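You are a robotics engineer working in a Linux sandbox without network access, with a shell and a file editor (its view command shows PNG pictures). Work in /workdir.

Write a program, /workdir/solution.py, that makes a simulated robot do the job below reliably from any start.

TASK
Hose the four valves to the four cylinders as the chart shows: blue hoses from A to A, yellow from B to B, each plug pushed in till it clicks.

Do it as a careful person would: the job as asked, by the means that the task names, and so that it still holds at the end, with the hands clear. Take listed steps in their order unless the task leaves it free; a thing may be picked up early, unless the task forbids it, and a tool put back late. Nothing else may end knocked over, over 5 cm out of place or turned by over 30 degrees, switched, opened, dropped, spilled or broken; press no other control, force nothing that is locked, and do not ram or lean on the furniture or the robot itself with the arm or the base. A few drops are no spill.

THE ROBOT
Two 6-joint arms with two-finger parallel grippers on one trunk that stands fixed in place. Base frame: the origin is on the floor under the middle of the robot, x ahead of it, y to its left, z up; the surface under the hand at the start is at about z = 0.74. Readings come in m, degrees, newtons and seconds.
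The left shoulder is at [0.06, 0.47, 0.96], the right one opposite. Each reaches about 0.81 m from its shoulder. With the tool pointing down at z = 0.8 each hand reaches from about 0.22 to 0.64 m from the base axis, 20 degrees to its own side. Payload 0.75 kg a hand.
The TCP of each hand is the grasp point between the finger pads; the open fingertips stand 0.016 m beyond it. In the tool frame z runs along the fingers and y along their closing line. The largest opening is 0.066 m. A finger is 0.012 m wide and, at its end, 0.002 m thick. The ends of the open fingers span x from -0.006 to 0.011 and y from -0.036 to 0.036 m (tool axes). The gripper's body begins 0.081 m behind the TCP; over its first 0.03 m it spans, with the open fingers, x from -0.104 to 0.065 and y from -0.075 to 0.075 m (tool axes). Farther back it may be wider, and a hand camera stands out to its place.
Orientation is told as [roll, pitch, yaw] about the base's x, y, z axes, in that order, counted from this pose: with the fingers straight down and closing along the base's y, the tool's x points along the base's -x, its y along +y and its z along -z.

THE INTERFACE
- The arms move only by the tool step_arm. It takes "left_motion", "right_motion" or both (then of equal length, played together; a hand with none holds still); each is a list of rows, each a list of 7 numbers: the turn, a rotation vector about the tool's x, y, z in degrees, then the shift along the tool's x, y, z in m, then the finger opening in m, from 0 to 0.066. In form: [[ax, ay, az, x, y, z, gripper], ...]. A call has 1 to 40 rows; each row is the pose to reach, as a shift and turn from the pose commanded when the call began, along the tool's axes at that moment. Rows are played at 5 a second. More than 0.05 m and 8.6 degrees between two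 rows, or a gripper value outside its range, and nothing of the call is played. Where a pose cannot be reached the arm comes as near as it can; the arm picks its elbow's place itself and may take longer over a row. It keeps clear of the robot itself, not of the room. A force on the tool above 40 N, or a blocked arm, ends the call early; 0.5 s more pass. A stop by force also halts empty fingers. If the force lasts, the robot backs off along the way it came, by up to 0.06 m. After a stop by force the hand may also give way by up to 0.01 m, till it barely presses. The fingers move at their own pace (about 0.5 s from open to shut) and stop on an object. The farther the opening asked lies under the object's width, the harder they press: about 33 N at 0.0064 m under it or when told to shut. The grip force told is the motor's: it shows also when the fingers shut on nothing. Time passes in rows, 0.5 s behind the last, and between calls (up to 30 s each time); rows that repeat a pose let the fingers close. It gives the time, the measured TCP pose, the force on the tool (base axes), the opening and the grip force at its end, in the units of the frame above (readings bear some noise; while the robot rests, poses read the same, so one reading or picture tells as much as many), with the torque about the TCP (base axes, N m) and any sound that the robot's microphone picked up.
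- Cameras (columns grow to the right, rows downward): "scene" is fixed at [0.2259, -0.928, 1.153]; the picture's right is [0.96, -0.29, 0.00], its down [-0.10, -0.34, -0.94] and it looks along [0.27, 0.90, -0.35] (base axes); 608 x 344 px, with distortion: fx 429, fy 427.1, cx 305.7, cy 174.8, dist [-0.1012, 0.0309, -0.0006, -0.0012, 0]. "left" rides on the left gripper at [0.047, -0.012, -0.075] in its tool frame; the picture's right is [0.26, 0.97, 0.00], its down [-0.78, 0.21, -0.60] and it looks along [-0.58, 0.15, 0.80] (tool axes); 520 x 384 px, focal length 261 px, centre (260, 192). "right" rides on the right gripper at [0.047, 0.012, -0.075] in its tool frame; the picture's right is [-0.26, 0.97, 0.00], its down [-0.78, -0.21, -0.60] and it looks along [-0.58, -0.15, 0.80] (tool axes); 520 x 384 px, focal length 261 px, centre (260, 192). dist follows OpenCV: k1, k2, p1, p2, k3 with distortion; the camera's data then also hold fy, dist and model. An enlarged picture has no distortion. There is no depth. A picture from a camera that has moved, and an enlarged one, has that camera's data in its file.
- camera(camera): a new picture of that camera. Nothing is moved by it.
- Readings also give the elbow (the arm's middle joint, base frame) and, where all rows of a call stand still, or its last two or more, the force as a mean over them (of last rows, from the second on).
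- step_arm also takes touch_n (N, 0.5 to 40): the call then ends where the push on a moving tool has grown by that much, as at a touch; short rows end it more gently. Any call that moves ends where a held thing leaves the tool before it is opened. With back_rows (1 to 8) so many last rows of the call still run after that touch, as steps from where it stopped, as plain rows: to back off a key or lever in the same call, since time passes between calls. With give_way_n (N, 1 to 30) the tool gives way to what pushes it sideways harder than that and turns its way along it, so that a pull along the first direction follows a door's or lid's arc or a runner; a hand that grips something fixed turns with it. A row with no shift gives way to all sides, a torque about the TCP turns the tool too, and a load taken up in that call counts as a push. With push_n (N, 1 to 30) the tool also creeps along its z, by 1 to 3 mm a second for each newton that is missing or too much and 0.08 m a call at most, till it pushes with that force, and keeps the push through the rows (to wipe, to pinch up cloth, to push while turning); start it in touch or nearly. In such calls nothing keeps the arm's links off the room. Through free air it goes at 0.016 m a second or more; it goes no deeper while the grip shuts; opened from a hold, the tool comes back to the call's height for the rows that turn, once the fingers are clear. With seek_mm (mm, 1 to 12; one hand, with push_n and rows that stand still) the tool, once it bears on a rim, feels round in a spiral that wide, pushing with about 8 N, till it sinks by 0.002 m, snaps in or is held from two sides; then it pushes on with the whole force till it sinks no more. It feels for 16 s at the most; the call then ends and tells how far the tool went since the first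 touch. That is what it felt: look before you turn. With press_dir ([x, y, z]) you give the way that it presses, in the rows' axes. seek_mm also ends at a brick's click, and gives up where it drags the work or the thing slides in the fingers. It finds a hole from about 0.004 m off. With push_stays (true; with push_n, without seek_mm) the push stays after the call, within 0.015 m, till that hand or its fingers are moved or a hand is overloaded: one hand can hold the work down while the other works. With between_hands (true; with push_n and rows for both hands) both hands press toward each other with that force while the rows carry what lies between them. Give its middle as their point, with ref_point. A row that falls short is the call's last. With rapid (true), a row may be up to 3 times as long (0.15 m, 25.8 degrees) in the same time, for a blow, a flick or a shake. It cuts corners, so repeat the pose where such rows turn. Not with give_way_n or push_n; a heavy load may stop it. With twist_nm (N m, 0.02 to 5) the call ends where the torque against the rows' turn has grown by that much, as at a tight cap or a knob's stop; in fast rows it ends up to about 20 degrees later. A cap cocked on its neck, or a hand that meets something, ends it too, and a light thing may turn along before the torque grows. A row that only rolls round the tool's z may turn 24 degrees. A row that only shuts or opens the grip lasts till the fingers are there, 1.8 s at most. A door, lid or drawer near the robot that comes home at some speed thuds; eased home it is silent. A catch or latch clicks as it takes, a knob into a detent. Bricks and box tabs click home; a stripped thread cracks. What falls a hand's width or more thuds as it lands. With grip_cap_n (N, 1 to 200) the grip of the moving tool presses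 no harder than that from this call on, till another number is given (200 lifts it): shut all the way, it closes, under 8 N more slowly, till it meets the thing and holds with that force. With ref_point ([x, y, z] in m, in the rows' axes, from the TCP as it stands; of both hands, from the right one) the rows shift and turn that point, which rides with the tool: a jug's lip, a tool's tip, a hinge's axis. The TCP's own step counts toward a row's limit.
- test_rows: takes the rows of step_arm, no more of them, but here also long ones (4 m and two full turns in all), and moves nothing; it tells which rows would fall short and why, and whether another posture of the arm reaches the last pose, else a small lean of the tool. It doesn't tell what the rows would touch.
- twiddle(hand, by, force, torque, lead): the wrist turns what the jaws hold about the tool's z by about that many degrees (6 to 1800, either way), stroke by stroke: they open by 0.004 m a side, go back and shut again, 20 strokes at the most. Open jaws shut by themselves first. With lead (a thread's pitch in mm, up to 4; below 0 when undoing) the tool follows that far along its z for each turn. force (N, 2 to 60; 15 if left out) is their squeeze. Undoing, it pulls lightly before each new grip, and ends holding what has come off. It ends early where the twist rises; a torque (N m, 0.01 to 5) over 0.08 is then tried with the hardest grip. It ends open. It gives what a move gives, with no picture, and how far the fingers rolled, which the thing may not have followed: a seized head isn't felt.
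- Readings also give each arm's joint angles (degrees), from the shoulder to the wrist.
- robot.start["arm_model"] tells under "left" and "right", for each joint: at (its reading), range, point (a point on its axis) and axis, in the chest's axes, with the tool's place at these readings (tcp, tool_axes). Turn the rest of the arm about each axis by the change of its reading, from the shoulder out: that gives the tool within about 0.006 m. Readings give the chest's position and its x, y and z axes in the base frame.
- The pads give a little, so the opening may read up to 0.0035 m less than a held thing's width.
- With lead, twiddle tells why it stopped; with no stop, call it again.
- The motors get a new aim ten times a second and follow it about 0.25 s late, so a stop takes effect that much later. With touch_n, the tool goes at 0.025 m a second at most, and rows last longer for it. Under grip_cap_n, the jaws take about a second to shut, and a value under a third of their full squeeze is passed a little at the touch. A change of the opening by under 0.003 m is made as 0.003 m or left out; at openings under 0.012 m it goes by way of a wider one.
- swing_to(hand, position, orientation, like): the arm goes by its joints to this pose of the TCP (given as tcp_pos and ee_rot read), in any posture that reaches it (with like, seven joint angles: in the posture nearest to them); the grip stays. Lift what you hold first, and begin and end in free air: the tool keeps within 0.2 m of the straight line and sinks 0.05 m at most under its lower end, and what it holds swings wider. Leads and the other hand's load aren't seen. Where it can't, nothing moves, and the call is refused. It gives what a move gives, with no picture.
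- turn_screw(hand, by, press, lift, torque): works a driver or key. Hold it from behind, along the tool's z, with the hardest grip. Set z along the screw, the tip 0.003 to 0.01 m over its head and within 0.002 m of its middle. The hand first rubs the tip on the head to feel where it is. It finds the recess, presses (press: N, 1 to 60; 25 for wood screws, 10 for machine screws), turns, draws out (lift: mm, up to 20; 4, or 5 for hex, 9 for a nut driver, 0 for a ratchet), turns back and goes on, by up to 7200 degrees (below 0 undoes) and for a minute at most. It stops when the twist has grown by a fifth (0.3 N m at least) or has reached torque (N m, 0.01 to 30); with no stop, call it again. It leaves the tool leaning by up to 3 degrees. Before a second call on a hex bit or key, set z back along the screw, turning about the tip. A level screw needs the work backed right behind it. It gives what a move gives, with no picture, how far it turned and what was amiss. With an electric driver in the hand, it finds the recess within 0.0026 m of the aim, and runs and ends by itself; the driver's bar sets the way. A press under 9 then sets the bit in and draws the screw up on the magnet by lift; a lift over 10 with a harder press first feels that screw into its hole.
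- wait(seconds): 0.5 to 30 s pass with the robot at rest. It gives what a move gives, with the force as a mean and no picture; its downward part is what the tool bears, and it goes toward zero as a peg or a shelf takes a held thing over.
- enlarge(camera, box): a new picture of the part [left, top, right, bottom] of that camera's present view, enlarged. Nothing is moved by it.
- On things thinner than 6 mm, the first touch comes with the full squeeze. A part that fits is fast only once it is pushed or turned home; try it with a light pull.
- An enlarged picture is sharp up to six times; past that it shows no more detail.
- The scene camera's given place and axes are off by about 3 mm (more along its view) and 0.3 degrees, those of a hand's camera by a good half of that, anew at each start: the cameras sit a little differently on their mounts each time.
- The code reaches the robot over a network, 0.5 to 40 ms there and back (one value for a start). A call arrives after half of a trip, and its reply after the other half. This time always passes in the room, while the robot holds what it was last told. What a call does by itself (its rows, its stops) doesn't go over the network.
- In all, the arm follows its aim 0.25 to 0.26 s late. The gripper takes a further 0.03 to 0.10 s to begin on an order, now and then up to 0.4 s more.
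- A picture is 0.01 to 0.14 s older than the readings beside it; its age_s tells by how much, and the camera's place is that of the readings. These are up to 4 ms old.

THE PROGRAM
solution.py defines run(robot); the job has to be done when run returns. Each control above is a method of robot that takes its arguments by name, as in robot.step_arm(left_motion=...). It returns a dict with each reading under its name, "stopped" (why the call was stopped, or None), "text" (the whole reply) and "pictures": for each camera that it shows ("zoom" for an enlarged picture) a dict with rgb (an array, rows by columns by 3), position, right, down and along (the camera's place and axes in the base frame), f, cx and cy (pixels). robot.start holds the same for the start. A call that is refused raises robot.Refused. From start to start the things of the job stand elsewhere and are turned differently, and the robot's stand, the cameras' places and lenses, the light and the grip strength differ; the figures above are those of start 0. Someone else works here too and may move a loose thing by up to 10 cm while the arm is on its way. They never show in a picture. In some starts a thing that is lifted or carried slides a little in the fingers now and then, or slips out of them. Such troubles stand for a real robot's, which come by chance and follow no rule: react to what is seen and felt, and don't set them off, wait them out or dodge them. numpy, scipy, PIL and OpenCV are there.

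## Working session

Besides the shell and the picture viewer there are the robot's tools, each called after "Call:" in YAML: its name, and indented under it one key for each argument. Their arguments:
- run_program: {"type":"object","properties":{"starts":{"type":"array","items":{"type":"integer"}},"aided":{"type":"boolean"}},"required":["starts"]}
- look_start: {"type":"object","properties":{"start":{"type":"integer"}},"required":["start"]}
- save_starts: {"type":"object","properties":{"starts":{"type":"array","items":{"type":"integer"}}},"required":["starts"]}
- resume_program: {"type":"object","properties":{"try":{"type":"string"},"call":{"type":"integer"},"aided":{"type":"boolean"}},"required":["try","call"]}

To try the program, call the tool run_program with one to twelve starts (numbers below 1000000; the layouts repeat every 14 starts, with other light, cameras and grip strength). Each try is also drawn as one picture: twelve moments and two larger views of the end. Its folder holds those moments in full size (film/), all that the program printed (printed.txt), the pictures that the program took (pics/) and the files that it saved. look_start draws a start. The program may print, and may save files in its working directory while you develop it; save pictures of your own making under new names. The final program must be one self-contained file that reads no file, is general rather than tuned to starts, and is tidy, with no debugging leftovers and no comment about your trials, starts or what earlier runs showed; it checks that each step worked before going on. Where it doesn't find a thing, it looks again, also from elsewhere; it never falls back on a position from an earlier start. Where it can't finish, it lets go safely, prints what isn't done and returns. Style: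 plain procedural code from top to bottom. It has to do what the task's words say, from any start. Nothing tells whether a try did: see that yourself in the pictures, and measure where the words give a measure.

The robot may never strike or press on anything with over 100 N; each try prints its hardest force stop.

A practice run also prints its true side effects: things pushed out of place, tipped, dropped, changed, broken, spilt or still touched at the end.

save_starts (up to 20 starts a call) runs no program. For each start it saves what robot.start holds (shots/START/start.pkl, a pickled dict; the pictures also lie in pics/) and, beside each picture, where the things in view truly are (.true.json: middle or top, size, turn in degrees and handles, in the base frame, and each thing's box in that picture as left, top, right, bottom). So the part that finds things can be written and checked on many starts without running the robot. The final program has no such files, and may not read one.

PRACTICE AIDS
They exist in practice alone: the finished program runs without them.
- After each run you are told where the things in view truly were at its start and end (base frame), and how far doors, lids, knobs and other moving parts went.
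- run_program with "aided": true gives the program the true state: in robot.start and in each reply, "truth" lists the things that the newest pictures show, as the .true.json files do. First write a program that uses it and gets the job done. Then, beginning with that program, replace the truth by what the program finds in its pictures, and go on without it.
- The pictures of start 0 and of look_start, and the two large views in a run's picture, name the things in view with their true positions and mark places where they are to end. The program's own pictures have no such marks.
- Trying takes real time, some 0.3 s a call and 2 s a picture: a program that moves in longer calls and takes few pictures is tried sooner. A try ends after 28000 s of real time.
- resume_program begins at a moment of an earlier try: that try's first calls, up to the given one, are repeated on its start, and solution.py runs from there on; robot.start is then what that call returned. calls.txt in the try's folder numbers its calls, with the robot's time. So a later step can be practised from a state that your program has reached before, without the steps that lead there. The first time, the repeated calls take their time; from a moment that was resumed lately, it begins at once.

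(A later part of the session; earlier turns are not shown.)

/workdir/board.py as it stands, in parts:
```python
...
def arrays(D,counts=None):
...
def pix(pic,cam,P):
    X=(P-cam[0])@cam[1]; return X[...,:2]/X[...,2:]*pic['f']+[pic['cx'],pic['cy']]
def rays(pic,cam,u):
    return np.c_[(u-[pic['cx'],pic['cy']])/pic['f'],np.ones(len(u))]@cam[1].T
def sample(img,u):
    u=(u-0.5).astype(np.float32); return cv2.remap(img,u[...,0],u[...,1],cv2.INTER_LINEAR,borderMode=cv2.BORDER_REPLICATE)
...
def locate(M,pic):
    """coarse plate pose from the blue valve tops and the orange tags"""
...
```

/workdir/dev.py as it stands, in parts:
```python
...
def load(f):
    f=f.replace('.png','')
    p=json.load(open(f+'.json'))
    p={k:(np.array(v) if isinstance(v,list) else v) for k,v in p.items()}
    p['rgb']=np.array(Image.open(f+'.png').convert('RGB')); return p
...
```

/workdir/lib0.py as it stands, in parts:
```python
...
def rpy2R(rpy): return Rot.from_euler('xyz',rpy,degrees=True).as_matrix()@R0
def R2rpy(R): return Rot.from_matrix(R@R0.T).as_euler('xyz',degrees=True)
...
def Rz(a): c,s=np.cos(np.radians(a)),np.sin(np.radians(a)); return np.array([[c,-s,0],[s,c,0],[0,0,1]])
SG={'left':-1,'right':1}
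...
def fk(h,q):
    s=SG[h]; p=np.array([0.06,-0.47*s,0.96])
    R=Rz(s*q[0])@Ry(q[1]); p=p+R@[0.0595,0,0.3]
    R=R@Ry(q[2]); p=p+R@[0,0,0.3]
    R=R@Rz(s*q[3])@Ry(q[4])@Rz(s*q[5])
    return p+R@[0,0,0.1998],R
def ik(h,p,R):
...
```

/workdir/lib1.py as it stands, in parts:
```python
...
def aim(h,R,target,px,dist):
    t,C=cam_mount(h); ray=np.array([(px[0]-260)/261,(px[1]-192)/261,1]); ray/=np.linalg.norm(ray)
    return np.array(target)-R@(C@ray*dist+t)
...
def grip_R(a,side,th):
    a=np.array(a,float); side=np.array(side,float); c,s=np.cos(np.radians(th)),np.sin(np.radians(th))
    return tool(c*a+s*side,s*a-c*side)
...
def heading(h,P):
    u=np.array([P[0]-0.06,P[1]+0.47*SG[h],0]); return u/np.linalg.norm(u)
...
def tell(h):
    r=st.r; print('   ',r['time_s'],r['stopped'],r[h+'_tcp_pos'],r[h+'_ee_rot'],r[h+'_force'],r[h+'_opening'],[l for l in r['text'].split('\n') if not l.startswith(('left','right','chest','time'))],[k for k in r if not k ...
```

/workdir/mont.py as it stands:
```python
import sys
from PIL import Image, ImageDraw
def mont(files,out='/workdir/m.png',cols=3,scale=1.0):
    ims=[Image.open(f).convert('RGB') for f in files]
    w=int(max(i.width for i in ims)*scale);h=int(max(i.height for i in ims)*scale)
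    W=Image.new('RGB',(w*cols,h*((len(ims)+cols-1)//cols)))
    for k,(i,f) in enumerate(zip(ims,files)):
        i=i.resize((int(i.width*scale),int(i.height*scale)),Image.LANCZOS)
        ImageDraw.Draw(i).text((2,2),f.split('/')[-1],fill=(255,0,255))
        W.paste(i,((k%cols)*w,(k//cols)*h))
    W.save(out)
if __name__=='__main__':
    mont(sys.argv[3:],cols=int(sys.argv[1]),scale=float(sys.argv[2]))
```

View /workdir/m.png

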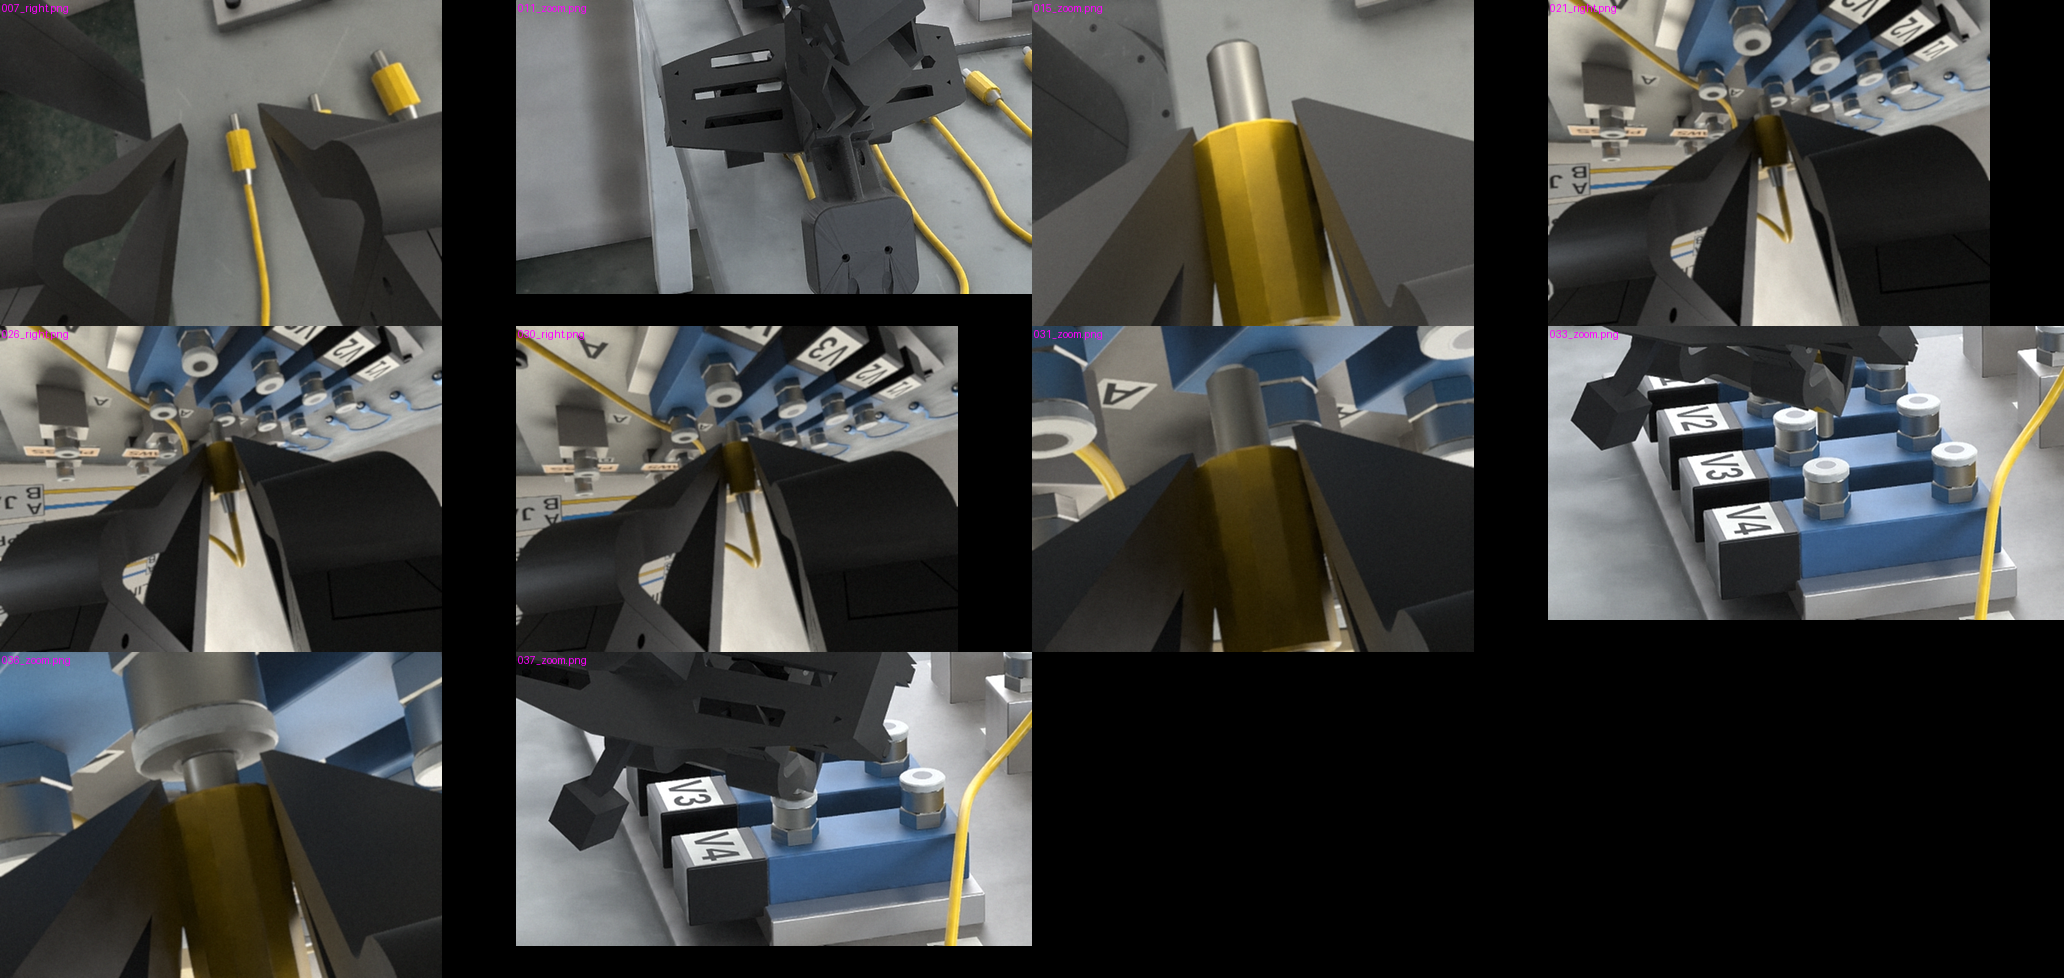

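```bash
cd /workdir
cat > lib2.py <<'EOF'
import time,pickle
np.set_printoptions(precision=4,suppress=True,linewidth=150)
class S: pass
st=S()
DOWN=np.array([0,0,-1.]); UP=-DOWN
BAND=np.array([0.28,0.8,0.55,0.28,0.3,0.42])
OTHER={'left':'right','right':'left'}
def init(robot,cmd=None):
    st.robot=robot; st.r=robot.start; st.cmd={h:meas(h) for h in SG}; st.op={h:robot.start[h+'_opening'] for h in SG}
    st.fix={h:np.zeros(6) for h in SG}
def meas(h): return np.array(st.r[h+'_tcp_pos']),rpy2R(st.r[h+'_ee_rot'])
def qs(h): return np.delete(st.r[h+'_joint angles'],2)
def near(h,p,R,q0):
    c=ik(h,p,R)
    return min(c,key=lambda q:np.abs(q-q0).sum()) if c else None
def qcmd(h):
    q=near(h,*st.cmd[h],qs(h)); return qs(h) if q is None else q
def sag(h,q):
    r=np.linalg.norm((fk(h,q)[0]-[0.06,-0.47*SG[h],0])[:2])
    return np.array([0,-1.45*r/0.62,-0.3,0,-0.45,0])
def turn(A,B): return Rot.from_matrix(A.T@B).as_rotvec(degrees=True)
def play(paths,**k):
    n=max(len(p) for p in paths.values())
    for a in range(0,n,40):
        args={}
        for h,path in paths.items():
            path=(list(path)+[path[-1]]*(n-len(path)))[a:a+40]; p0,R0_=st.cmd[h]
            args[h+'_motion']=[[float(x) for x in np.r_[turn(R0_,R),R0_.T@(p-p0),st.op[h]]] for p,R in path]; st.cmd[h]=path[-1]
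        st.r=st.robot.step_arm(**args,**k)
        if st.r['stopped']:
            print('STOP',st.r['stopped'])
            for h in paths: st.cmd[h]=meas(h)
            break
    return st.r
def jpath(h,qa,qb,v=0.03,w=7,n=1):
    fine=[fk(h,qa+(qb-qa)*t) for t in np.linspace(0,1,11)]
    n=max(n,int(np.ceil(10*max(max(np.linalg.norm(a[0]-b[0])/v,np.linalg.norm(turn(a[1],b[1]))/w) for a,b in zip(fine,fine[1:])))),int(np.abs(qb-qa).max()/12))
    return [fk(h,qa+(qb-qa)*i/n) for i in range(1,n+1)]
def cpath(a,b,v=0.03,w=7):
    rv=turn(a[1],b[1]); n=max(1,int(np.ceil(max(np.linalg.norm(b[0]-a[0])/v,np.linalg.norm(rv)/w))))
    return [(a[0]+(b[0]-a[0])*i/n,a[1]@Rot.from_rotvec(rv*i/n,degrees=True).as_matrix()) for i in range(1,n+1)]
def solve(h,p,R):
    c=ik(h,p,R); assert c,(h,p,R2rpy(R))
    return min(c,key=lambda q:abs(q[3]))
def fly(goals,v=0.03,**k):
    qb={h:solve(h,*g) for h,g in goals.items()}; qb={h:q+sag(h,q) for h,q in qb.items()}
    n=max(len(jpath(h,qcmd(h),qb[h],v)) for h in goals)
    return play({h:jpath(h,qcmd(h),qb[h],v,n=n) for h in goals},**k)
def shift(h,d,v=0.03,**k):
    return play({h:cpath(st.cmd[h],(st.cmd[h][0]+d,st.cmd[h][1]),v)},**k)
def grip(h,op,n=4,**k):
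    st.op[h]=op; return play({h:[st.cmd[h]]*n},**k)
def settle(h,p,R,along,tol=0.001,tries=3):
    qt=near(h,p,R,qs(h)); d=np.where(near(h,p-0.005*np.array(along),R,qt)<=qt,1,-1)
    lag=sag(h,qt)+BAND*d
    for i in range(tries):
        qc=qt+lag; ahead=(qs(h)-qt)*d>-0.3
        pre=qc-d*np.where(ahead,2*BAND+0.5,0.5)
        play({h:jpath(h,qcmd(h),pre,0.02,n=2)+[fk(h,pre)]+jpath(h,pre,qc,0.01,n=4)+[fk(h,qc)]})
        qm=near(h,*meas(h),qs(h)); err=meas(h)[0]-p
        print('  settle',i,np.round(err*1000,1),np.round(qt-qm,2),d)
        lag=qc-qm
        if np.linalg.norm(err)<tol or st.r['stopped']: break
def zoom(c,box): return st.robot.enlarge(camera=c,box=[int(b) for b in box])['pictures']['zoom']
def proj(pic,P):
    d=np.asarray(P)-pic['position']; z=d@pic['along']
    return np.stack([pic['cx']+pic['f']*(d@pic['right'])/z,pic['cy']+pic['f']*(d@pic['down'])/z],-1)
SCENE=dict(position=np.array([0.2259,-0.928,1.153]),right=np.array([0.9568,-0.2907,0.0]),down=np.array([-0.1027,-0.3381,-0.9355]),along=np.array([0.2719,0.8951,-0.3534]),f=429,cx=305.7,cy=174.8)
def zoomat(P,half):
    pic=st.robot.start['pictures'].get('scene',SCENE); u=proj(pic,P); s=half*pic['f']/((np.asarray(P)-pic['position'])@pic['along'])
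    return zoom('scene',[max(0,u[0]-s*1.77),max(0,u[1]-s),min(608,u[0]+s*1.77),min(344,u[1]+s)])
EOF
sed -n '/^def grip_R/,$p' lib1.py >> lib2.py
cat lib0.py board.py lib2.py > solution.py; cat >> solution.py <<'EOF'
def plugs(r,col): return [t for t in r['truth'] if t['name']==col+' hose plug']
def run(robot):
    init(robot); M=arrays(D); pose=(0.36,-0.045,0); P,I='left','right'
    for h in SG:
        g=([0.33,-0.3*SG[h],1.0],rpy2R([0,0,0])); st.r=robot.swing_to(hand=h,position=g[0],orientation=[0,0,0]); st.cmd[h]=(np.array(g[0]),g[1])
    R=grip_R([0,-1,0],DOWN,80); X=np.array([0.362,0.256,0.742]); p=X-R@[0.002,0,0.016]
    st.op[P]=0.025
    fly({P:(p+[0,0,0.05],R)}); settle(P,p+[0,0,0.006],R,DOWN); robot.camera(camera=P)
    shift(P,[0,0,-0.012],0.004); tell(P)
    grip(P,0); tell(P); robot.camera(camera=P)
    shift(P,[0,0,0.2]); robot.camera(camera=P)
    X=np.array([0.36,0.0,1.22]); R=grip_R(DOWN,heading(P,X),70)
    fly({P:(X,R)}); st.r=robot.wait(seconds=2); tell(P); print(qs(P))
    r=robot.camera(camera='scene'); print(plugs(r,'blue')[:2]); robot.camera(camera=P)
    X=np.array([0.36,0.0,1.0]); fly({P:(X,R)},v=0.015); zoomat(X,0.1)
    X=np.array([0.36,0.0,1.22]); fly({P:(X,R)}); st.r=robot.wait(seconds=2)
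    r=robot.camera(camera='scene'); print(plugs(r,'blue')[:2])
    C=min((np.array(t['centre']) for t in plugs(r,'blue')),key=lambda c:np.linalg.norm(c-[0.36,0,0.9]))
    u=heading(I,C); R=grip_R(DOWN,u,35); G=np.array([0.002,0,0.008]); st.op[I]=0.04
    fly({I:(C-R@G-0.08*u,R)}); robot.camera(camera=I)
    settle(I,C-R@G-0.02*u,R,u); robot.camera(camera=I); robot.camera(camera='scene')
    settle(I,C-R@G,R,u); robot.camera(camera=I); zoomat(C+[0,0,0.07],0.12)
    grip(I,0); tell(I); robot.camera(camera=I);  zoomat(C,0.05)
EOF
```

```text
(no output)
```

Call:
run_program:
  starts: [0]
  aided: true

```text
start 0: the program ran to its end; ended at 42 s after 32 calls; force stops 0; side effects: rig blue plugb is still touched; rig blue hose is still touched; picture: runs/008_start0/film.png
truly, at the start (base frame, m): blue air hose middle [0.386, 0.311, 0.743]; blue hose plug middle [0.362, 0.211, 0.746], turned 5.0 degrees; blue hose plug middle [0.406, 0.211, 0.746], turned 13.0 degrees; blue air hose middle [0.473, 0.282, 0.743]; blue hose plug middle [0.441, 0.186, 0.746], turned 0.0 degrees; blue hose plug middle [0.484, 0.181, 0.746], turned 8.0 degrees; blue air hose middle [0.578, 0.277, 0.744]; blue hose plug middle [0.536, 0.183, 0.746], turned 169.0 degrees; blue hose plug middle [0.577, 0.176, 0.746], turned 167.0 degrees; blue air hose middle [0.631, 0.24, 0.744]; blue hose plug middle [0.62, 0.135, 0.746], turned 4.0 degrees; blue hose plug middle [0.66, 0.147, 0.746], turned 0.0 degrees; yellow air hose middle [0.381, -0.386, 0.743]; yellow hose plug middle [0.357, -0.287, 0.746], turned 5.0 degrees; yellow hose plug middle [0.401, -0.286, 0.746], turned 178.0 degrees; yellow air hose middle [0.477, -0.366, 0.743]
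truly, at the end (base frame, m): blue air hose middle [0.392, -0.04, 1.108]; blue hose plug middle [0.359, -0.001, 1.171], turned -127.0 degrees; blue hose plug middle [0.392, -0.028, 0.936], turned -148.0 degrees; blue air hose middle [0.473, 0.282, 0.743]; blue hose plug middle [0.441, 0.186, 0.746], turned 0.0 degrees; blue hose plug middle [0.484, 0.181, 0.746], turned 8.0 degrees; blue air hose middle [0.578, 0.277, 0.744]; blue hose plug middle [0.536, 0.183, 0.746], turned 169.0 degrees; blue hose plug middle [0.577, 0.176, 0.746], turned 167.0 degrees; blue air hose middle [0.631, 0.24, 0.744]; blue hose plug middle [0.62, 0.135, 0.746], turned 4.0 degrees; blue hose plug middle [0.66, 0.147, 0.746], turned 0.0 degrees; yellow air hose middle [0.381, -0.386, 0.743]; yellow hose plug middle [0.357, -0.287, 0.746], turned 5.0 degrees; yellow hose plug middle [0.401, -0.286, 0.746], turned 178.0 degrees; yellow air hose middle [0.477, -0.366, 0.743]
  settle 0 [ 0.1  0.3 -2.1] [-0.09 -0.26 -0.17  0.13  0.66 -0.04] [ 1  1  1  1 -1 -1]
  settle 1 [0.3 0.2 0.8] [ 0.14  0.2  -0.21 -0.49  0.24  0.07] [ 1  1  1  1 -1 -1]
    11.8 None [0.362, 0.2611, 0.7565] [-0.1, 10.4, 90.3] [-4.7, 4.0, 17.1] 0.0256 [] ['stopped', 'text', 'truth', 'pictures']
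    13.4 None [0.3563, 0.2604, 0.756] [0.9, 10.2, 90.0] [-8.4, 6.6, 23.0] 0.002 [] ['stopped', 'text', 'truth', 'pictures']
    23.1 None [0.3619, 0.0009, 1.2113] [-0.7, -68.9, -56.4] [0.3, 1.2, -4.4] 0.0016 [] ['stopped', 'text', 'truth', 'pictures']
[57.2  2.5 82.5  0.  26.1  0.3]
[{'name': 'blue hose plug', 'centre': [0.359, -0.001, 1.167], 'size': [0.013, 0.013, 0.041], 'yaw': -128.0, 'tilt': 15, 'foot_top_z': [1.144, 1.189]}, {'name': 'blue hose plug', 'centre': [0.402, -0.041, 0.937], 'size': [0.013, 0.013, 0.041], 'yaw': -150.0, 'tilt': 5, 'foot_top_z': [0.916, 0.958]}]
[{'name': 'blue hose plug', 'centre': [0.36, -0.001, 1.166], 'size': [0.013, 0.013, 0.041], 'yaw': -134.0, 'tilt': 14, 'foot_top_z': [1.144, 1.188]}, {'name': 'blue hose plug', 'centre': [0.384, -0.036, 0.932], 'size': [0.013, 0.013, 0.041], 'yaw': -156.0, 'tilt': 3, 'foot_top_z': [0.911, 0.953]}]
  settle 0 [-0.2 -0.8 -1. ] [ 0.    0.08 -0.37  0.18  0.39 -0.29] [ 1  1 -1 -1  1  1]
  settle 1 [ 0.1  0.3 -0. ] [ 0.06 -0.08  0.17 -0.35 -0.19  0.56] [ 1  1 -1 -1  1  1]
  settle 0 [-0.1 -0.2  0.4] [-0.06  0.08 -0.04  0.35 -0.03  0.58] [ 1  1 -1 -1  1 -1]
    42.4 None [0.3826, -0.0383, 0.94] [-0.9, -35.1, 54.3] [-2.3, -6.6, 0.3] 0.0 [] ['stopped', 'text', 'truth', 'pictures']
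```

```bash
cd /workdir; d=$(ls -d runs/* | tail -1); python3 mont.py 4 0.8 $(ls $d/pics/*.png | grep -v 000_)
```

```text
(no output)
```

View /workdir/m.png

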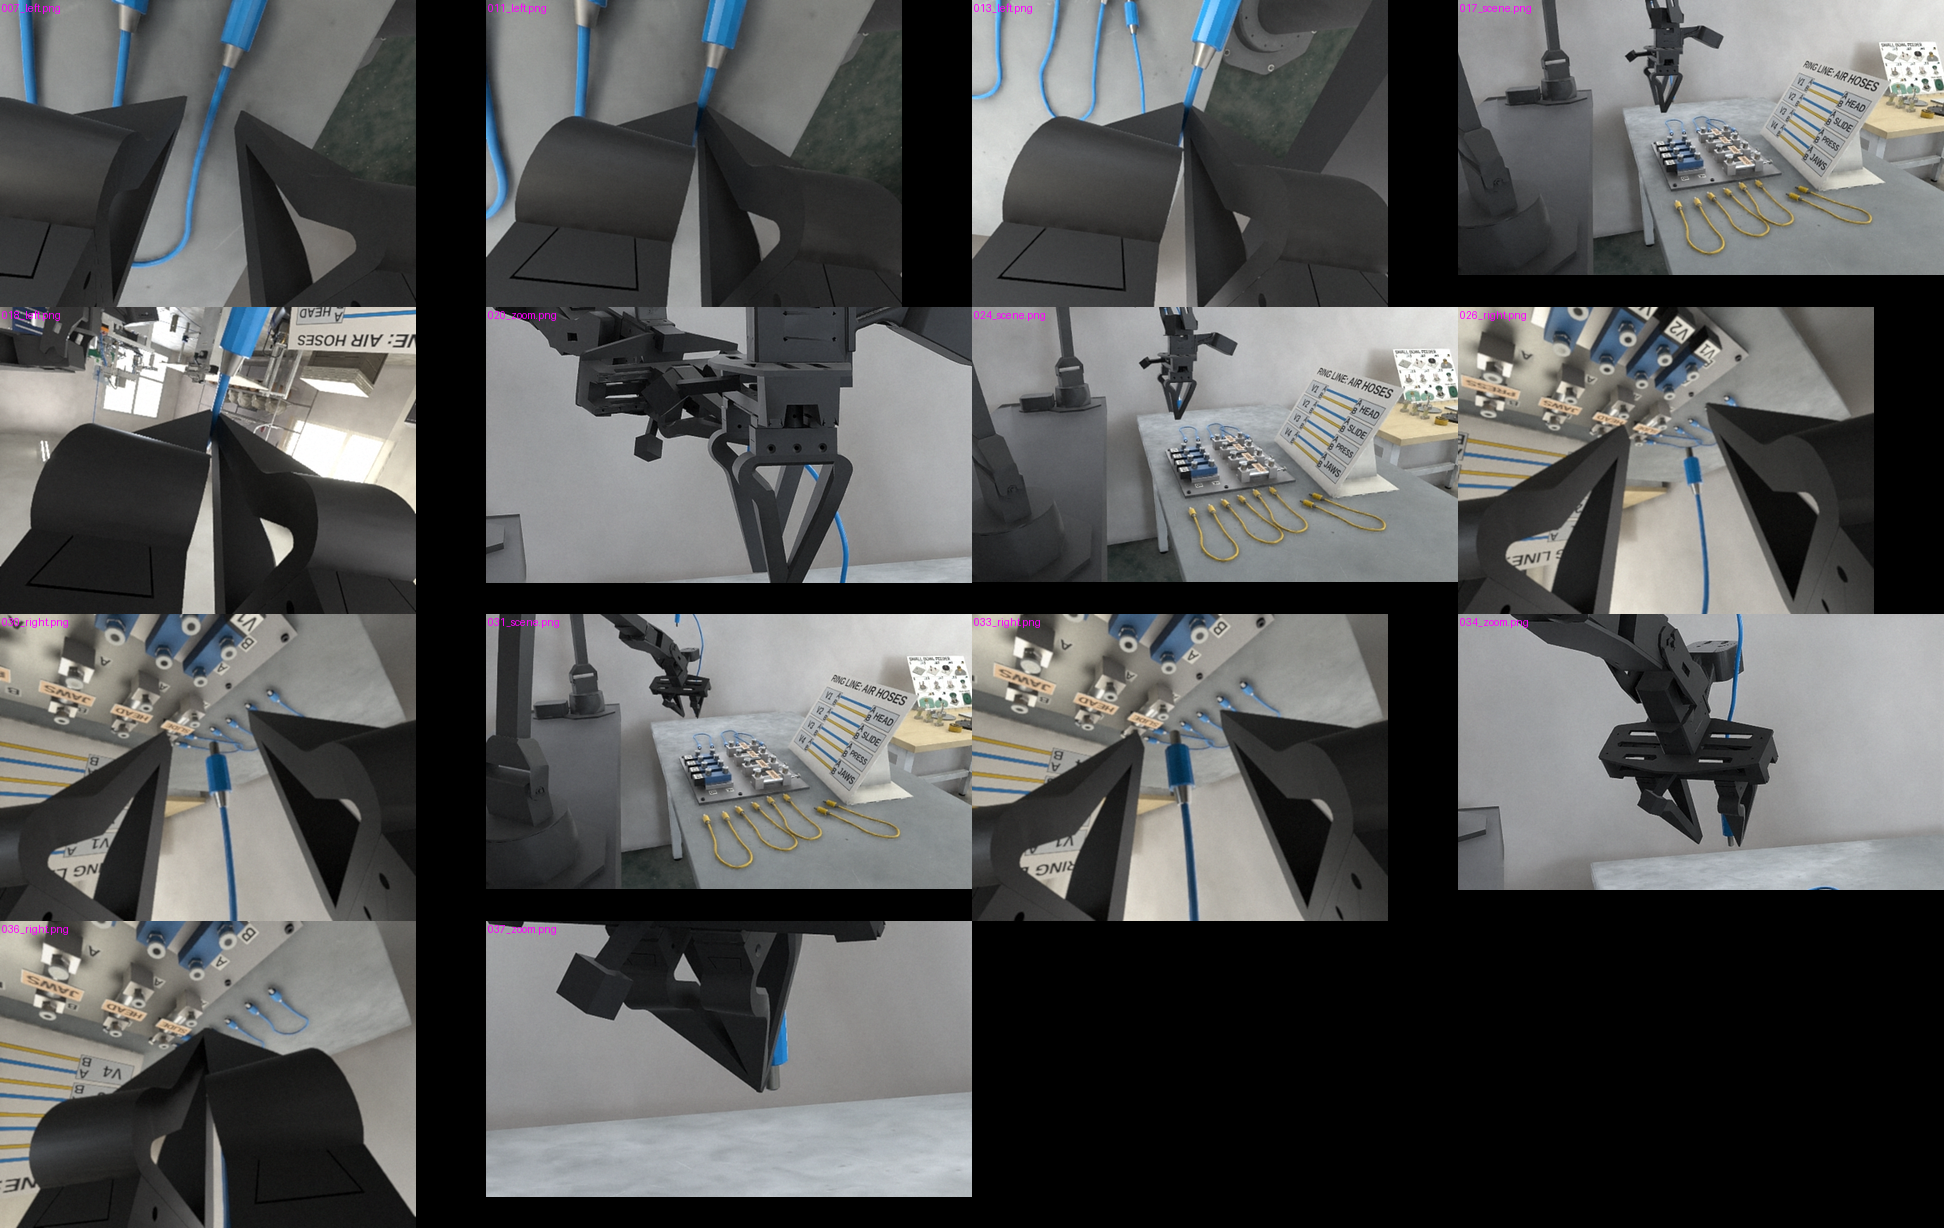

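```bash
cd /workdir
cat > plug.py <<'EOF'
PL=dict(r=6.6,half=11.0,rs=3.0,tip=20.5,back=20.5,c0=4.2,c1=2.5)
def unit(v): v=np.asarray(v,float); return v/np.linalg.norm(v,axis=-1,keepdims=True)
def view(pic): return pic['position'],np.c_[pic['right'],pic['down'],pic['along']]
def tint(rgb,colour):
    r,g,b=np.moveaxis(rgb.astype(np.float32),-1,0)
    return b-r if colour=='blue' else np.minimum(r,1.25*g)-b
def colour_map(pic,colour):
    rgb=cv2.GaussianBlur(pic['rgb'].astype(np.float32),(0,0),0.8)
    return np.clip((tint(rgb,colour)/(rgb.max(2)+20)-0.3)/0.2,0,1)
def outline(o,c,a,L=PL):
    """points, tangents, outward directions and kind (0 sleeve side, 1 sleeve rim, 2 steel) of a plug's outline seen from o"""
    mm=1e-3; v=o-c; d=v-a*(v@a); e2=unit(d); e1=np.cross(a,e2); P=[];T=[];O=[];K=[]
    for s0,s1,r0,r1,n,k in ((1-L['half'],L['half']-1,L['r'],L['r'],10,0),(L['half']+4,L['tip']-1.5,L['rs'],L['rs'],4,2),(-L['half']-3,1-L['back'],L['c0']-.5,L['c1']+.2,4,2)):
        for side in (-1,1):
            for s,r in zip(np.linspace(s0,s1,n)*mm,np.linspace(r0,r1,n)*mm):
                f=r/np.linalg.norm(d); P.append(c+s*a+r*(side*np.sqrt(1-f*f)*e1+f*e2)); T.append(a);O.append(side*e1);K.append(k)
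    for end,s,r,k in ((1,L['half'],L['r'],1),(-1,L['half'],L['r'],1),(1,L['tip'],L['rs']-.5,2)):
        facing=(v-end*s*mm*a)@a*end>0
        for t in np.radians(np.linspace(-66,66,12 if k==1 else 4)):
            if k==1 and facing and abs(r*np.sin(t))<(L['rs'] if end>0 else L['c0'])+.3: continue
            g=-1 if facing else 1
            P.append(c+end*s*mm*a+r*mm*(np.sin(t)*e1+g*np.cos(t)*e2));T.append(np.cos(t)*e1-g*np.sin(t)*e2);O.append(end*a);K.append(k)
    return np.array(P),np.array(T),np.array(O),np.array(K)
def hull(pic,c,a,s0,s1,r):
    e1=unit(np.cross(a,c-pic['position'])); e2=np.cross(a,e1); t=np.arange(16)*np.pi/8
    ring=r*1e-3*(np.cos(t)[:,None]*e1+np.sin(t)[:,None]*e2)
    return cv2.convexHull(pix(pic,view(pic),np.r_[c+s0*1e-3*a+ring,c+s1*1e-3*a+ring]).astype(np.float32))[:,0]
def spot_plug(pic,colour,c,a,reach,turns=(0,),scales=(1,)):
    """best match of the sleeve's silhouette within reach (m) of c"""
    o,C=view(pic); m=colour_map(pic,colour); z=(c-o)@C[:,2]; k=min(1,14/(0.013*pic['f']/z))
    m=cv2.resize(m,None,fx=k,fy=k,interpolation=cv2.INTER_AREA); u0=pix(pic,(o,C),c); ray=unit(c-o)
    Y,X=np.mgrid[:m.shape[0],:m.shape[1]]; far=np.hypot((X+.5)/k-u0[0],(Y+.5)/k-u0[1])/(reach*pic['f']/z); best=(-9,)
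    for sc in scales:
        for t in turns:
            ci=o+(c-o)*sc; ai=Rot.from_rotvec(ray*t,degrees=True).apply(a); n=int(45*max(1,1/sc)); parts=[]
            for s0,s1,r in ((-11,11,6.5),(-13.5,13.5,9),(-20,20,3),(-28,-22,2)):
                T=np.zeros((2*n+1,2*n+1),np.uint8); cv2.fillConvexPoly(T,np.int32(((hull(pic,ci,ai,s0,s1,r)-u0)*k+n)*16),255,cv2.LINE_AA,4); parts.append(T/255.)
            ring=np.clip(parts[1]-parts[0],0,1); steel=np.clip(parts[2]-parts[0],0,1)
            T=parts[0]/parts[0].sum()-0.7*ring/ring.sum()-0.3*steel/max(steel.sum(),1)+0.15*parts[3]/parts[3].sum()
            s=np.where(far<1,cv2.filter2D(m,-1,T.astype(np.float32),borderType=cv2.BORDER_CONSTANT)-0.1*far**2,-9); j=np.unravel_index(s.argmax(),s.shape)
            if s[j]>best[0]:
                r=unit(rays(pic,(o,C),np.array([[j[1]+.5,j[0]+.5]])/k)[0]); best=(float(s[j]),o+r*z*sc/(r@C[:,2]),ai)
    return best
def fit_plug(pic,colour,c,a,prior,held=False,L=PL,reaches=(2.0,1.4,1.0,0.7,0.5)):
    """refines centre and axis on the outline; prior(c,a) gives residuals in sigmas"""
    cam=view(pic); rgb=cv2.GaussianBlur(pic['rgb'].astype(np.float32),(0,0),0.8); img=np.dstack([tint(rgb,colour),rgb.mean(2),rgb.max(2)]); H,W=img.shape[:2]
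    ppm=pic['f']/((c-cam[0])@cam[1][:,2])/1000; noise=max(0.5,0.12*ppm)
    for reach in reaches:
        reach=max(2,reach*ppm); P,T,O,K=outline(cam[0],c,a,L); u=pix(pic,cam,P)
        t=unit(pix(pic,cam,P+1e-5*T)-u); n=np.c_[t[:,1],-t[:,0]]; n*=np.sign(((pix(pic,cam,P+1e-5*O)-u)*n).sum(1))[:,None]
        s=np.arange(-reach-1.5,reach+1.6,0.5); v=sample(img,u[:,None]+s[None,:,None]*n[:,None]); g=v[:,:-4]-v[:,4:]; s=s[2:-2]
        level=v[:,:,2].max(1)[:,None]+20; sc=np.where((K<2)[:,None],g[...,0],np.abs(g[...,1]))/level
        k=np.clip((sc*(1-0.5*(s/reach)**2)).argmax(1),1,len(s)-2); i=np.arange(len(k)); A,B,C=sc[i,k-1],sc[i,k],sc[i,k+1]
        goal=u+n*(s[k]+0.5*np.clip(0.5*(A-C)/np.minimum(A-2*B+C,-1e-6),-1,1))[:,None]
        w0=np.clip((B-0.03)/0.08,0,1)*(u[:,0]>2)*(u[:,0]<W-2)*(u[:,1]>2)*(u[:,1]<H-2)*np.array([0.15 if held else 0.6,1,0.5])[K]
        e=np.linalg.svd(a[None])[2][1:]; c0,a0=c,a; x=np.zeros(5)
        def state(x):
            w=Rot.from_rotvec(x[3:]@e); return c0+x[:3],w.apply(a0),c0+x[:3]+w.apply(P-c0)
        def res(x):
            ci,ai,Pi=state(x); return np.r_[((pix(pic,cam,Pi)-goal)*n).sum(1)/noise,prior(ci,ai)]
        for it in range(4):
            r=res(x); J=np.stack([(res(x+d*1e-6)-r)/1e-6 for d in np.eye(5)],1); re=r[:len(P)]*noise
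            w=np.r_[0.4*w0/(1+(re/(reach*(0.7 if it<2 else 0.4)))**2)**2,np.ones(len(r)-len(P))]
            N=J.T@(J*w[:,None]); x=x-np.linalg.solve(N+1e-3*np.eye(5),J.T@(w*r))
        c,a,_=state(x)
    ok=(np.abs(re)<max(1.0,0.35*ppm))&(w0>0.05)
    return c,a,dict(good=ok[K<2].mean(),steel=ok[K==2].mean(),goal=goal,n=n,w=w[:len(P)],K=K,cov=np.linalg.inv(N+1e-3*np.eye(5)))
def draw_plug(pic,c,a,info,size=300):
    cam=view(pic); u0=pix(pic,cam,c); half=0.028*pic['f']/((c-cam[0])@cam[1][:,2]); s=size/2/half
    A=np.array([[s,0,size/2-s*(u0[0]-.5)],[0,s,size/2-s*(u0[1]-.5)]]); im=cv2.warpAffine(pic['rgb'],A,(size,size),flags=cv2.INTER_CUBIC)
    for u in pix(pic,cam,outline(cam[0],c,a)[0]): cv2.circle(im,np.int32((u-u0)*s+size/2),1,(255,0,0),-1)
    for u,w in zip(info['goal'],info['w']):
        if w>0.02: cv2.circle(im,np.int32((u-u0)*s+size/2),1,(0,255,0),-1)
    return im
EOF
cat > t.py <<'EOF'
from dev import *
from board import *
from lib0 import *
exec(open('plug.py').read())
import pickle
s=pickle.load(open('shots/0/start.pkl','rb'))
def intool(pic,h):
    p=s['pictures'][h]; R=rpy2R(s[h+'_ee_rot']); q=dict(pic)
    for k in ('right','down','along'): q[k]=R.T@p[k]
    q['position']=R.T@(p['position']-s[h+'_tcp_pos']); return q
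ims=[]
def show(n,pic,c,a,info): print(n,np.round(c*1000,1),'th',np.degrees(np.arctan2(a[0],a[2])).round(1),a,round(info['good'],2),round(info['steel'],2),np.sqrt(np.diag(info['cov']))*[1e3,1e3,1e3,57,57]); ims.append(draw_plug(pic,c,a,info))
for f in ['015_zoom','021_right','026_right','030_right','031_zoom']:
    pic=intool(load('runs/007_start0/pics/'+f),'right'); a0=np.array([np.sin(.82),0,np.cos(.82)]); c0=np.array([0.002,0,0.01])
    sc,c,a=spot_plug(pic,'yellow',c0,a0,0.012)
    c,a,info=fit_plug(pic,'yellow',c,a,lambda c,a:np.r_[(c-c0)/[.008,.0015,.008],(a-a0)/[.2,.02,.2]],True); show(f+' %.2f'%sc,pic,c,a,info)
for f in ['026_right','030_right','033_right']:
    pic=load('runs/008_start0/pics/'+f); c0=np.array([0.393,-0.038,0.934]); a0=np.array([0,0,-1.])
    sc,c,a=spot_plug(pic,'blue',c0,a0,0.03,(-15,0,15),(0.85,1,1.15))
    c,a,info=fit_plug(pic,'blue',c,a,lambda c,a:np.r_[(c-c0)/.03,(a-a0)/.2]); show(f+' %.2f'%sc,pic,c,a,info)
for f,c0 in [('007_start0/pics/007_right',(0.357,-0.287)),('005_start0/pics/012_right',(0.357,-0.287)),('003_start0/pics/014_zoom',(0.357,-0.287)),('003_start0/pics/014_zoom',(0.401,-0.286))]:
    pic=load('runs/'+f); c0=np.array([*c0,0.7465]); a0=np.array([0,1.,0])
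    sc,c,a=spot_plug(pic,'yellow',c0,a0,0.02,(-15,0,15),(0.9,1,1.1))
    c,a,info=fit_plug(pic,'yellow',c,a,lambda c,a:np.r_[(c-c0)/.03,(a-a0)/.2]); show(f+' %.2f'%sc,pic,c,a,info)
Image.fromarray(np.vstack([np.hstack(ims[:6]),np.hstack(ims[6:])])).save('m.png')
EOF
python3 t.py
```

```text
015_zoom 0.75 [-3.6  0.5 10.1] th 45.7 [0.7162 0.0051 0.6979] 0.78 0.5 [0.3101 0.1606 0.6534 1.8865 0.5388]
021_right 0.72 [-3.5  0.4  9.5] th 40.7 [0.6517 0.0095 0.7584] 0.42 0.45 [1.5422 0.5063 3.6621 4.0606 0.7314]
026_right 0.73 [-3.2  0.5  8.2] th 38.2 [ 0.6188 -0.0031  0.7855] 0.42 0.55 [0.4845 0.2042 1.002  4.1364 0.6913]
030_right 0.73 [-3.3  0.5  8.9] th 34.8 [0.571  0.0035 0.821 ] 0.61 0.6 [0.5021 0.1768 0.989  3.9536 0.6554]
031_zoom 0.72 [-2.   1.3  7.4] th 54.2 [ 0.811  -0.0019  0.5851] 0.2 0.6 [1.1755 0.3556 3.0388 2.409  0.7849]
026_right 0.88 [395.7 -15.4 933.7] th 175.5 [ 0.0783  0.1352 -0.9877] 1.0 0.95 [1.885  2.2859 0.9083 3.7733 3.5343]
030_right 0.87 [396.4 -21.8 937.6] th 175.2 [ 0.0835  0.1248 -0.9887] 0.97 0.55 [0.8536 0.9064 0.4484 3.6684 3.2881]
033_right 0.78 [399.3 -22.5 938.5] th 176.7 [ 0.0566  0.0707 -0.9959] 0.89 0.5 [0.889  0.8603 0.5429 3.8344 3.1657]
007_start0/pics/007_right 0.99 [ 359.7 -290.4  739.4] th 174.3 [ 0.0091  0.9958 -0.0913] 1.0 0.25 [0.1374 0.3061 1.2551 3.5575 0.7433]
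005_start0/pics/012_right 0.96 [ 356.4 -280.6  742.2] th 178.9 [ 0.0025  0.992  -0.1264] 1.0 0.25 [0.1622 0.6834 1.6353 4.7291 1.4282]
003_start0/pics/014_zoom 0.60 [ 369.8 -267.9  736.6] th 176.1 [ 0.0013  0.9998 -0.0195] 1.0 0.2 [1.2577 5.7502 3.636  1.2394 0.581 ]
003_start0/pics/014_zoom 0.57 [ 414.6 -269.9  738.4] th 176.1 [ 0.002   0.9996 -0.0286] 1.0 0.5 [1.7668 6.1253 3.8637 1.3177 0.7039]
```

View /workdir/m.png

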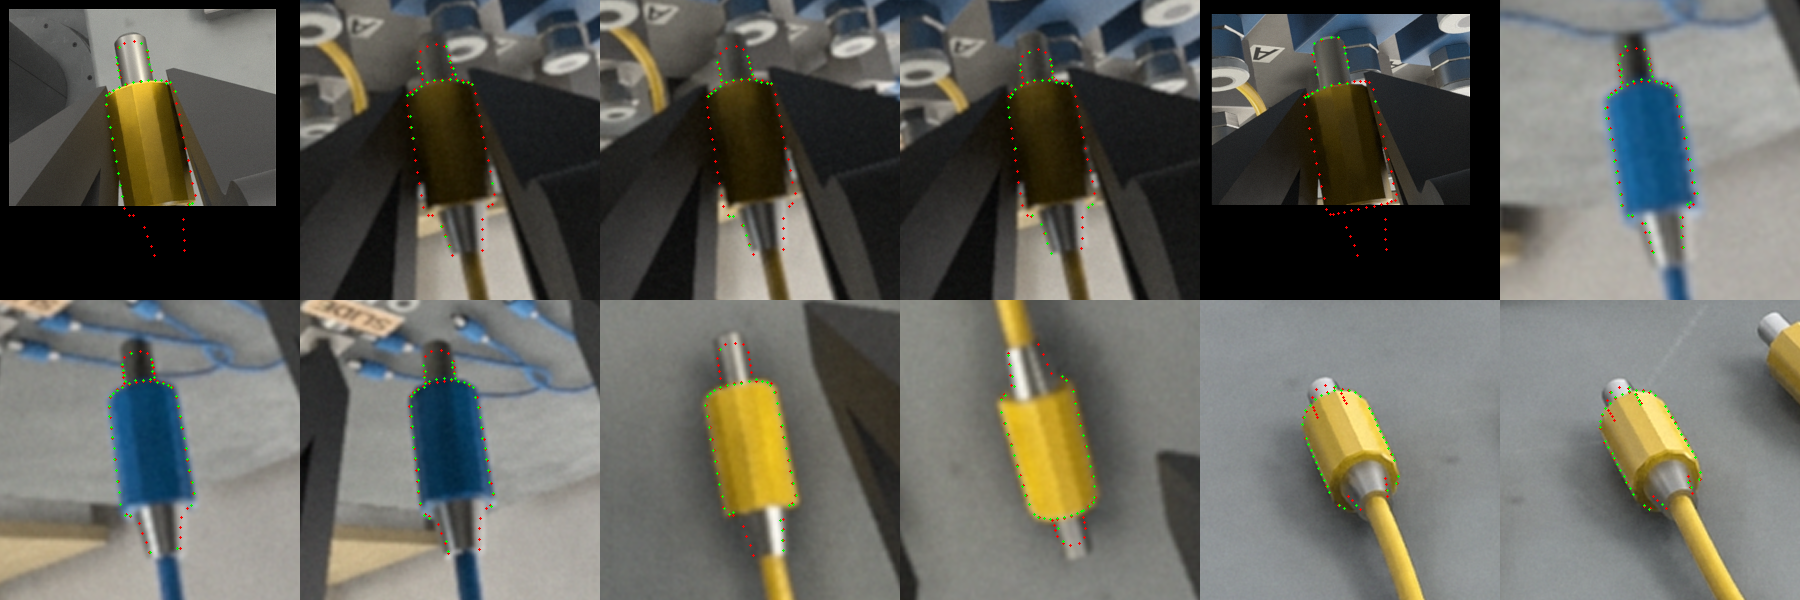

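```bash
cd /workdir; cat lib0.py board.py lib2.py plug.py > solution.py; sed -n '/^def cam_mount/,/^BAND/p' lib1.py | sed -n '1,6p' >> solution.py; cat >> solution.py <<'EOF'
def run(robot):
    init(robot); M=arrays(D); log=[]
    pose=np.median([locate(M,robot.start['pictures'][h])[1] for h in SG],0)
    for h in SG:
        g=([0.33,-0.35*SG[h],1.05],rpy2R([0,0,0])); st.r=robot.swing_to(hand=h,position=g[0],orientation=[0,0,0]); st.cmd[h]=(np.array(g[0]),g[1])
    rng=np.random.default_rng(1)
    for h in SG:
        goals=[]
        while len(goals)<16:
            T=np.array([pose[0]+0.11,pose[1],0.78]); u=heading(h,T)
            u=Rz(rng.uniform(-50,50))@u; th=rng.uniform(-15,45); R=grip_R(DOWN,u,th)@Rz(rng.uniform(-140,140) if len(goals)%2 else rng.uniform(-30,30))
            p=aim(h,R,T,(260,110),rng.uniform(0.22,0.36)); c=ik(h,p,R)
            if c and p[2]>0.88 and p[0]<pose[0]+0.16 and p[0]>0.22 and abs(solve(h,p,R)[3])<80 and solve(h,p,R)[2]>30 and abs(solve(h,p,R)[4])>15 and (p+R@[-0.1,0,-0.1])[2]>0.9 and (p+R@[0.06,0,-0.07])[2]>0.88: goals.append((p,R))
        goals.sort(key=lambda g:solve(h,*g)[5])
        for g in goals:
            fly({h:g},v=0.045); grip(h,0.066,2)
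            pic=robot.camera(camera=h)['pictures'][h]; log.append((h,qs(h),qcmd(h),meas(h),st.r[h+'_force'],st.r[h+'_moment'],pic))
        fly({h:([0.33,-0.35*SG[h],1.05],rpy2R([0,0,0]))},v=0.045)
    pickle.dump((pose,robot.start,log),open('log.pkl','wb'))
    h='right'
    C=[np.array(t['centre']) for t in robot.start['truth'] if t['name'].startswith('yellow hose plug')][0]
    R=grip_R([0,1,0],DOWN,55); fly({h:(C+[0,0,0.12],R)}); fly({h:(C+[0,-0.01,0.025],R)}); grip(h,0.066,2)
    pic=robot.camera(camera=h)['pictures'][h]; u=proj(pic,C); zoom(h,[u[0]-90,max(0,u[1]-66),u[0]+90,max(0,u[1]-66)+133])
EOF
```

```text
(no output)
```

Call:
run_program:
  starts: [3,5]
  aided: true

```text
start 3: the program ran to its end; ended at 107 s after 105 calls; force stops 0; side effects: none; picture: runs/009_start3/film.png
truly, at the start (base frame, m): blue air hose middle [0.31, 0.26, 0.744]; blue hose plug middle [0.327, 0.159, 0.746], turned -159.0 degrees; blue hose plug middle [0.374, 0.179, 0.747], turned -77.0 degrees; blue air hose middle [0.376, 0.206, 0.744]; blue hose plug middle [0.349, 0.1, 0.746], turned 175.0 degrees; blue hose plug middle [0.393, 0.113, 0.746], turned -5.0 degrees; blue air hose middle [0.436, 0.227, 0.744]; blue hose plug middle [0.459, 0.137, 0.747], turned 4.0 degrees; blue hose plug middle [0.501, 0.139, 0.746], turned 28.0 degrees; blue air hose middle [0.594, 0.244, 0.743]; blue hose plug middle [0.584, 0.142, 0.746], turned 14.0 degrees; blue hose plug middle [0.628, 0.148, 0.746], turned 22.0 degrees; yellow air hose middle [0.268, -0.458, 0.743]; yellow hose plug middle [0.281, -0.353, 0.746], turned -18.0 degrees; yellow hose plug middle [0.321, -0.375, 0.747], turned -18.0 degrees; yellow air hose middle [0.348, -0.405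, 0.744]
truly, at the end (base frame, m): blue air hose middle [0.31, 0.26, 0.744]; blue hose plug middle [0.374, 0.179, 0.747], turned -77.0 degrees; blue air hose middle [0.376, 0.206, 0.744]; blue hose plug middle [0.349, 0.1, 0.746], turned 175.0 degrees; blue hose plug middle [0.393, 0.113, 0.746], turned -5.0 degrees; blue air hose middle [0.436, 0.227, 0.744]; blue hose plug middle [0.459, 0.137, 0.747], turned 4.0 degrees; blue hose plug middle [0.501, 0.139, 0.746], turned 28.0 degrees; blue air hose middle [0.594, 0.244, 0.743]; blue hose plug middle [0.584, 0.142, 0.746], turned 14.0 degrees; blue hose plug middle [0.628, 0.148, 0.746], turned 22.0 degrees; yellow air hose middle [0.268, -0.458, 0.743]; yellow hose plug middle [0.281, -0.353, 0.746], turned -18.0 degrees; yellow hose plug middle [0.321, -0.375, 0.747], turned -18.0 degrees; yellow air hose middle [0.348, -0.405, 0.744]; yellow hose plug middle [0.365, -0.309, 0.746], turned -24.0 degrees

start 5: the program crashed; ended at 3 s after 3 calls; force stops 0; side effects: none; picture: runs/009_start5/film.png
truly, at the start (base frame, m): blue air hose middle [0.41, 0.31, 0.743]; blue hose plug middle [0.343, 0.233, 0.746], turned -20.0 degrees; blue hose plug middle [0.382, 0.212, 0.746], turned -18.0 degrees; blue air hose middle [0.491, 0.363, 0.745]; blue hose plug middle [0.444, 0.262, 0.746], turned 164.0 degrees; blue hose plug middle [0.488, 0.274, 0.746], turned 159.0 degrees; blue air hose middle [0.555, 0.33, 0.744]; blue hose plug middle [0.536, 0.237, 0.746], turned 4.0 degrees; blue hose plug middle [0.58, 0.224, 0.746], turned 4.0 degrees; blue air hose middle [0.705, 0.319, 0.743]; blue hose plug middle [0.658, 0.229, 0.746], turned -9.0 degrees; blue hose plug middle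 [0.7, 0.217, 0.746], turned -1.0 degrees; yellow air hose middle [0.401, -0.337, 0.744]; yellow hose plug middle [0.342, -0.249, 0.746], turned 23.0 degrees; yellow hose plug middle [0.384, -0.241, 0.746], turned 24.0 degrees; yellow air hose middle [0.458, -0.307, 0.745]
truly, at the end (base frame, m): blue air hose middle [0.41, 0.31, 0.743]; blue hose plug middle [0.343, 0.233, 0.746], turned -20.0 degrees; blue hose plug middle [0.382, 0.212, 0.746], turned -18.0 degrees; blue air hose middle [0.491, 0.363, 0.745]; blue hose plug middle [0.444, 0.262, 0.746], turned 164.0 degrees; blue hose plug middle [0.488, 0.274, 0.746], turned 159.0 degrees; blue air hose middle [0.555, 0.33, 0.744]; blue hose plug middle [0.536, 0.237, 0.746], turned 4.0 degrees; blue hose plug middle [0.58, 0.224, 0.746], turned 4.0 degrees; blue air hose middle [0.705, 0.319, 0.743]; blue hose plug middle [0.658, 0.229, 0.746], turned -9.0 degrees; blue hose plug middle [0.7, 0.217, 0.746], turned -1.0 degrees; yellow air hose middle [0.401, -0.337, 0.744]; yellow hose plug middle [0.342, -0.249, 0.746], turned 23.0 degrees; yellow hose plug middle [0.384, -0.241, 0.746], turned 24.0 degrees; yellow air hose middle [0.458, -0.307, 0.745]
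Traceback (most recent call last):
  File "solution.py", line 347, in run
    fly({h:g},v=0.045); grip(h,0.066,2)
    ~~~^^^^^^^^^^^^^^^
  File "solution.py", line 210, in fly
    return play({h:jpath(h,qcmd(h),qb[h],v,n=n) for h in goals},**k)
  File "solution.py", line 191, in play
    st.r=st.robot.step_arm(**args,**k)
         ~~~~~~~~~~~~~~~~~^^^^^^^^^^^^
Refused: 0.0661 is not a number from 0 to 0.066
```

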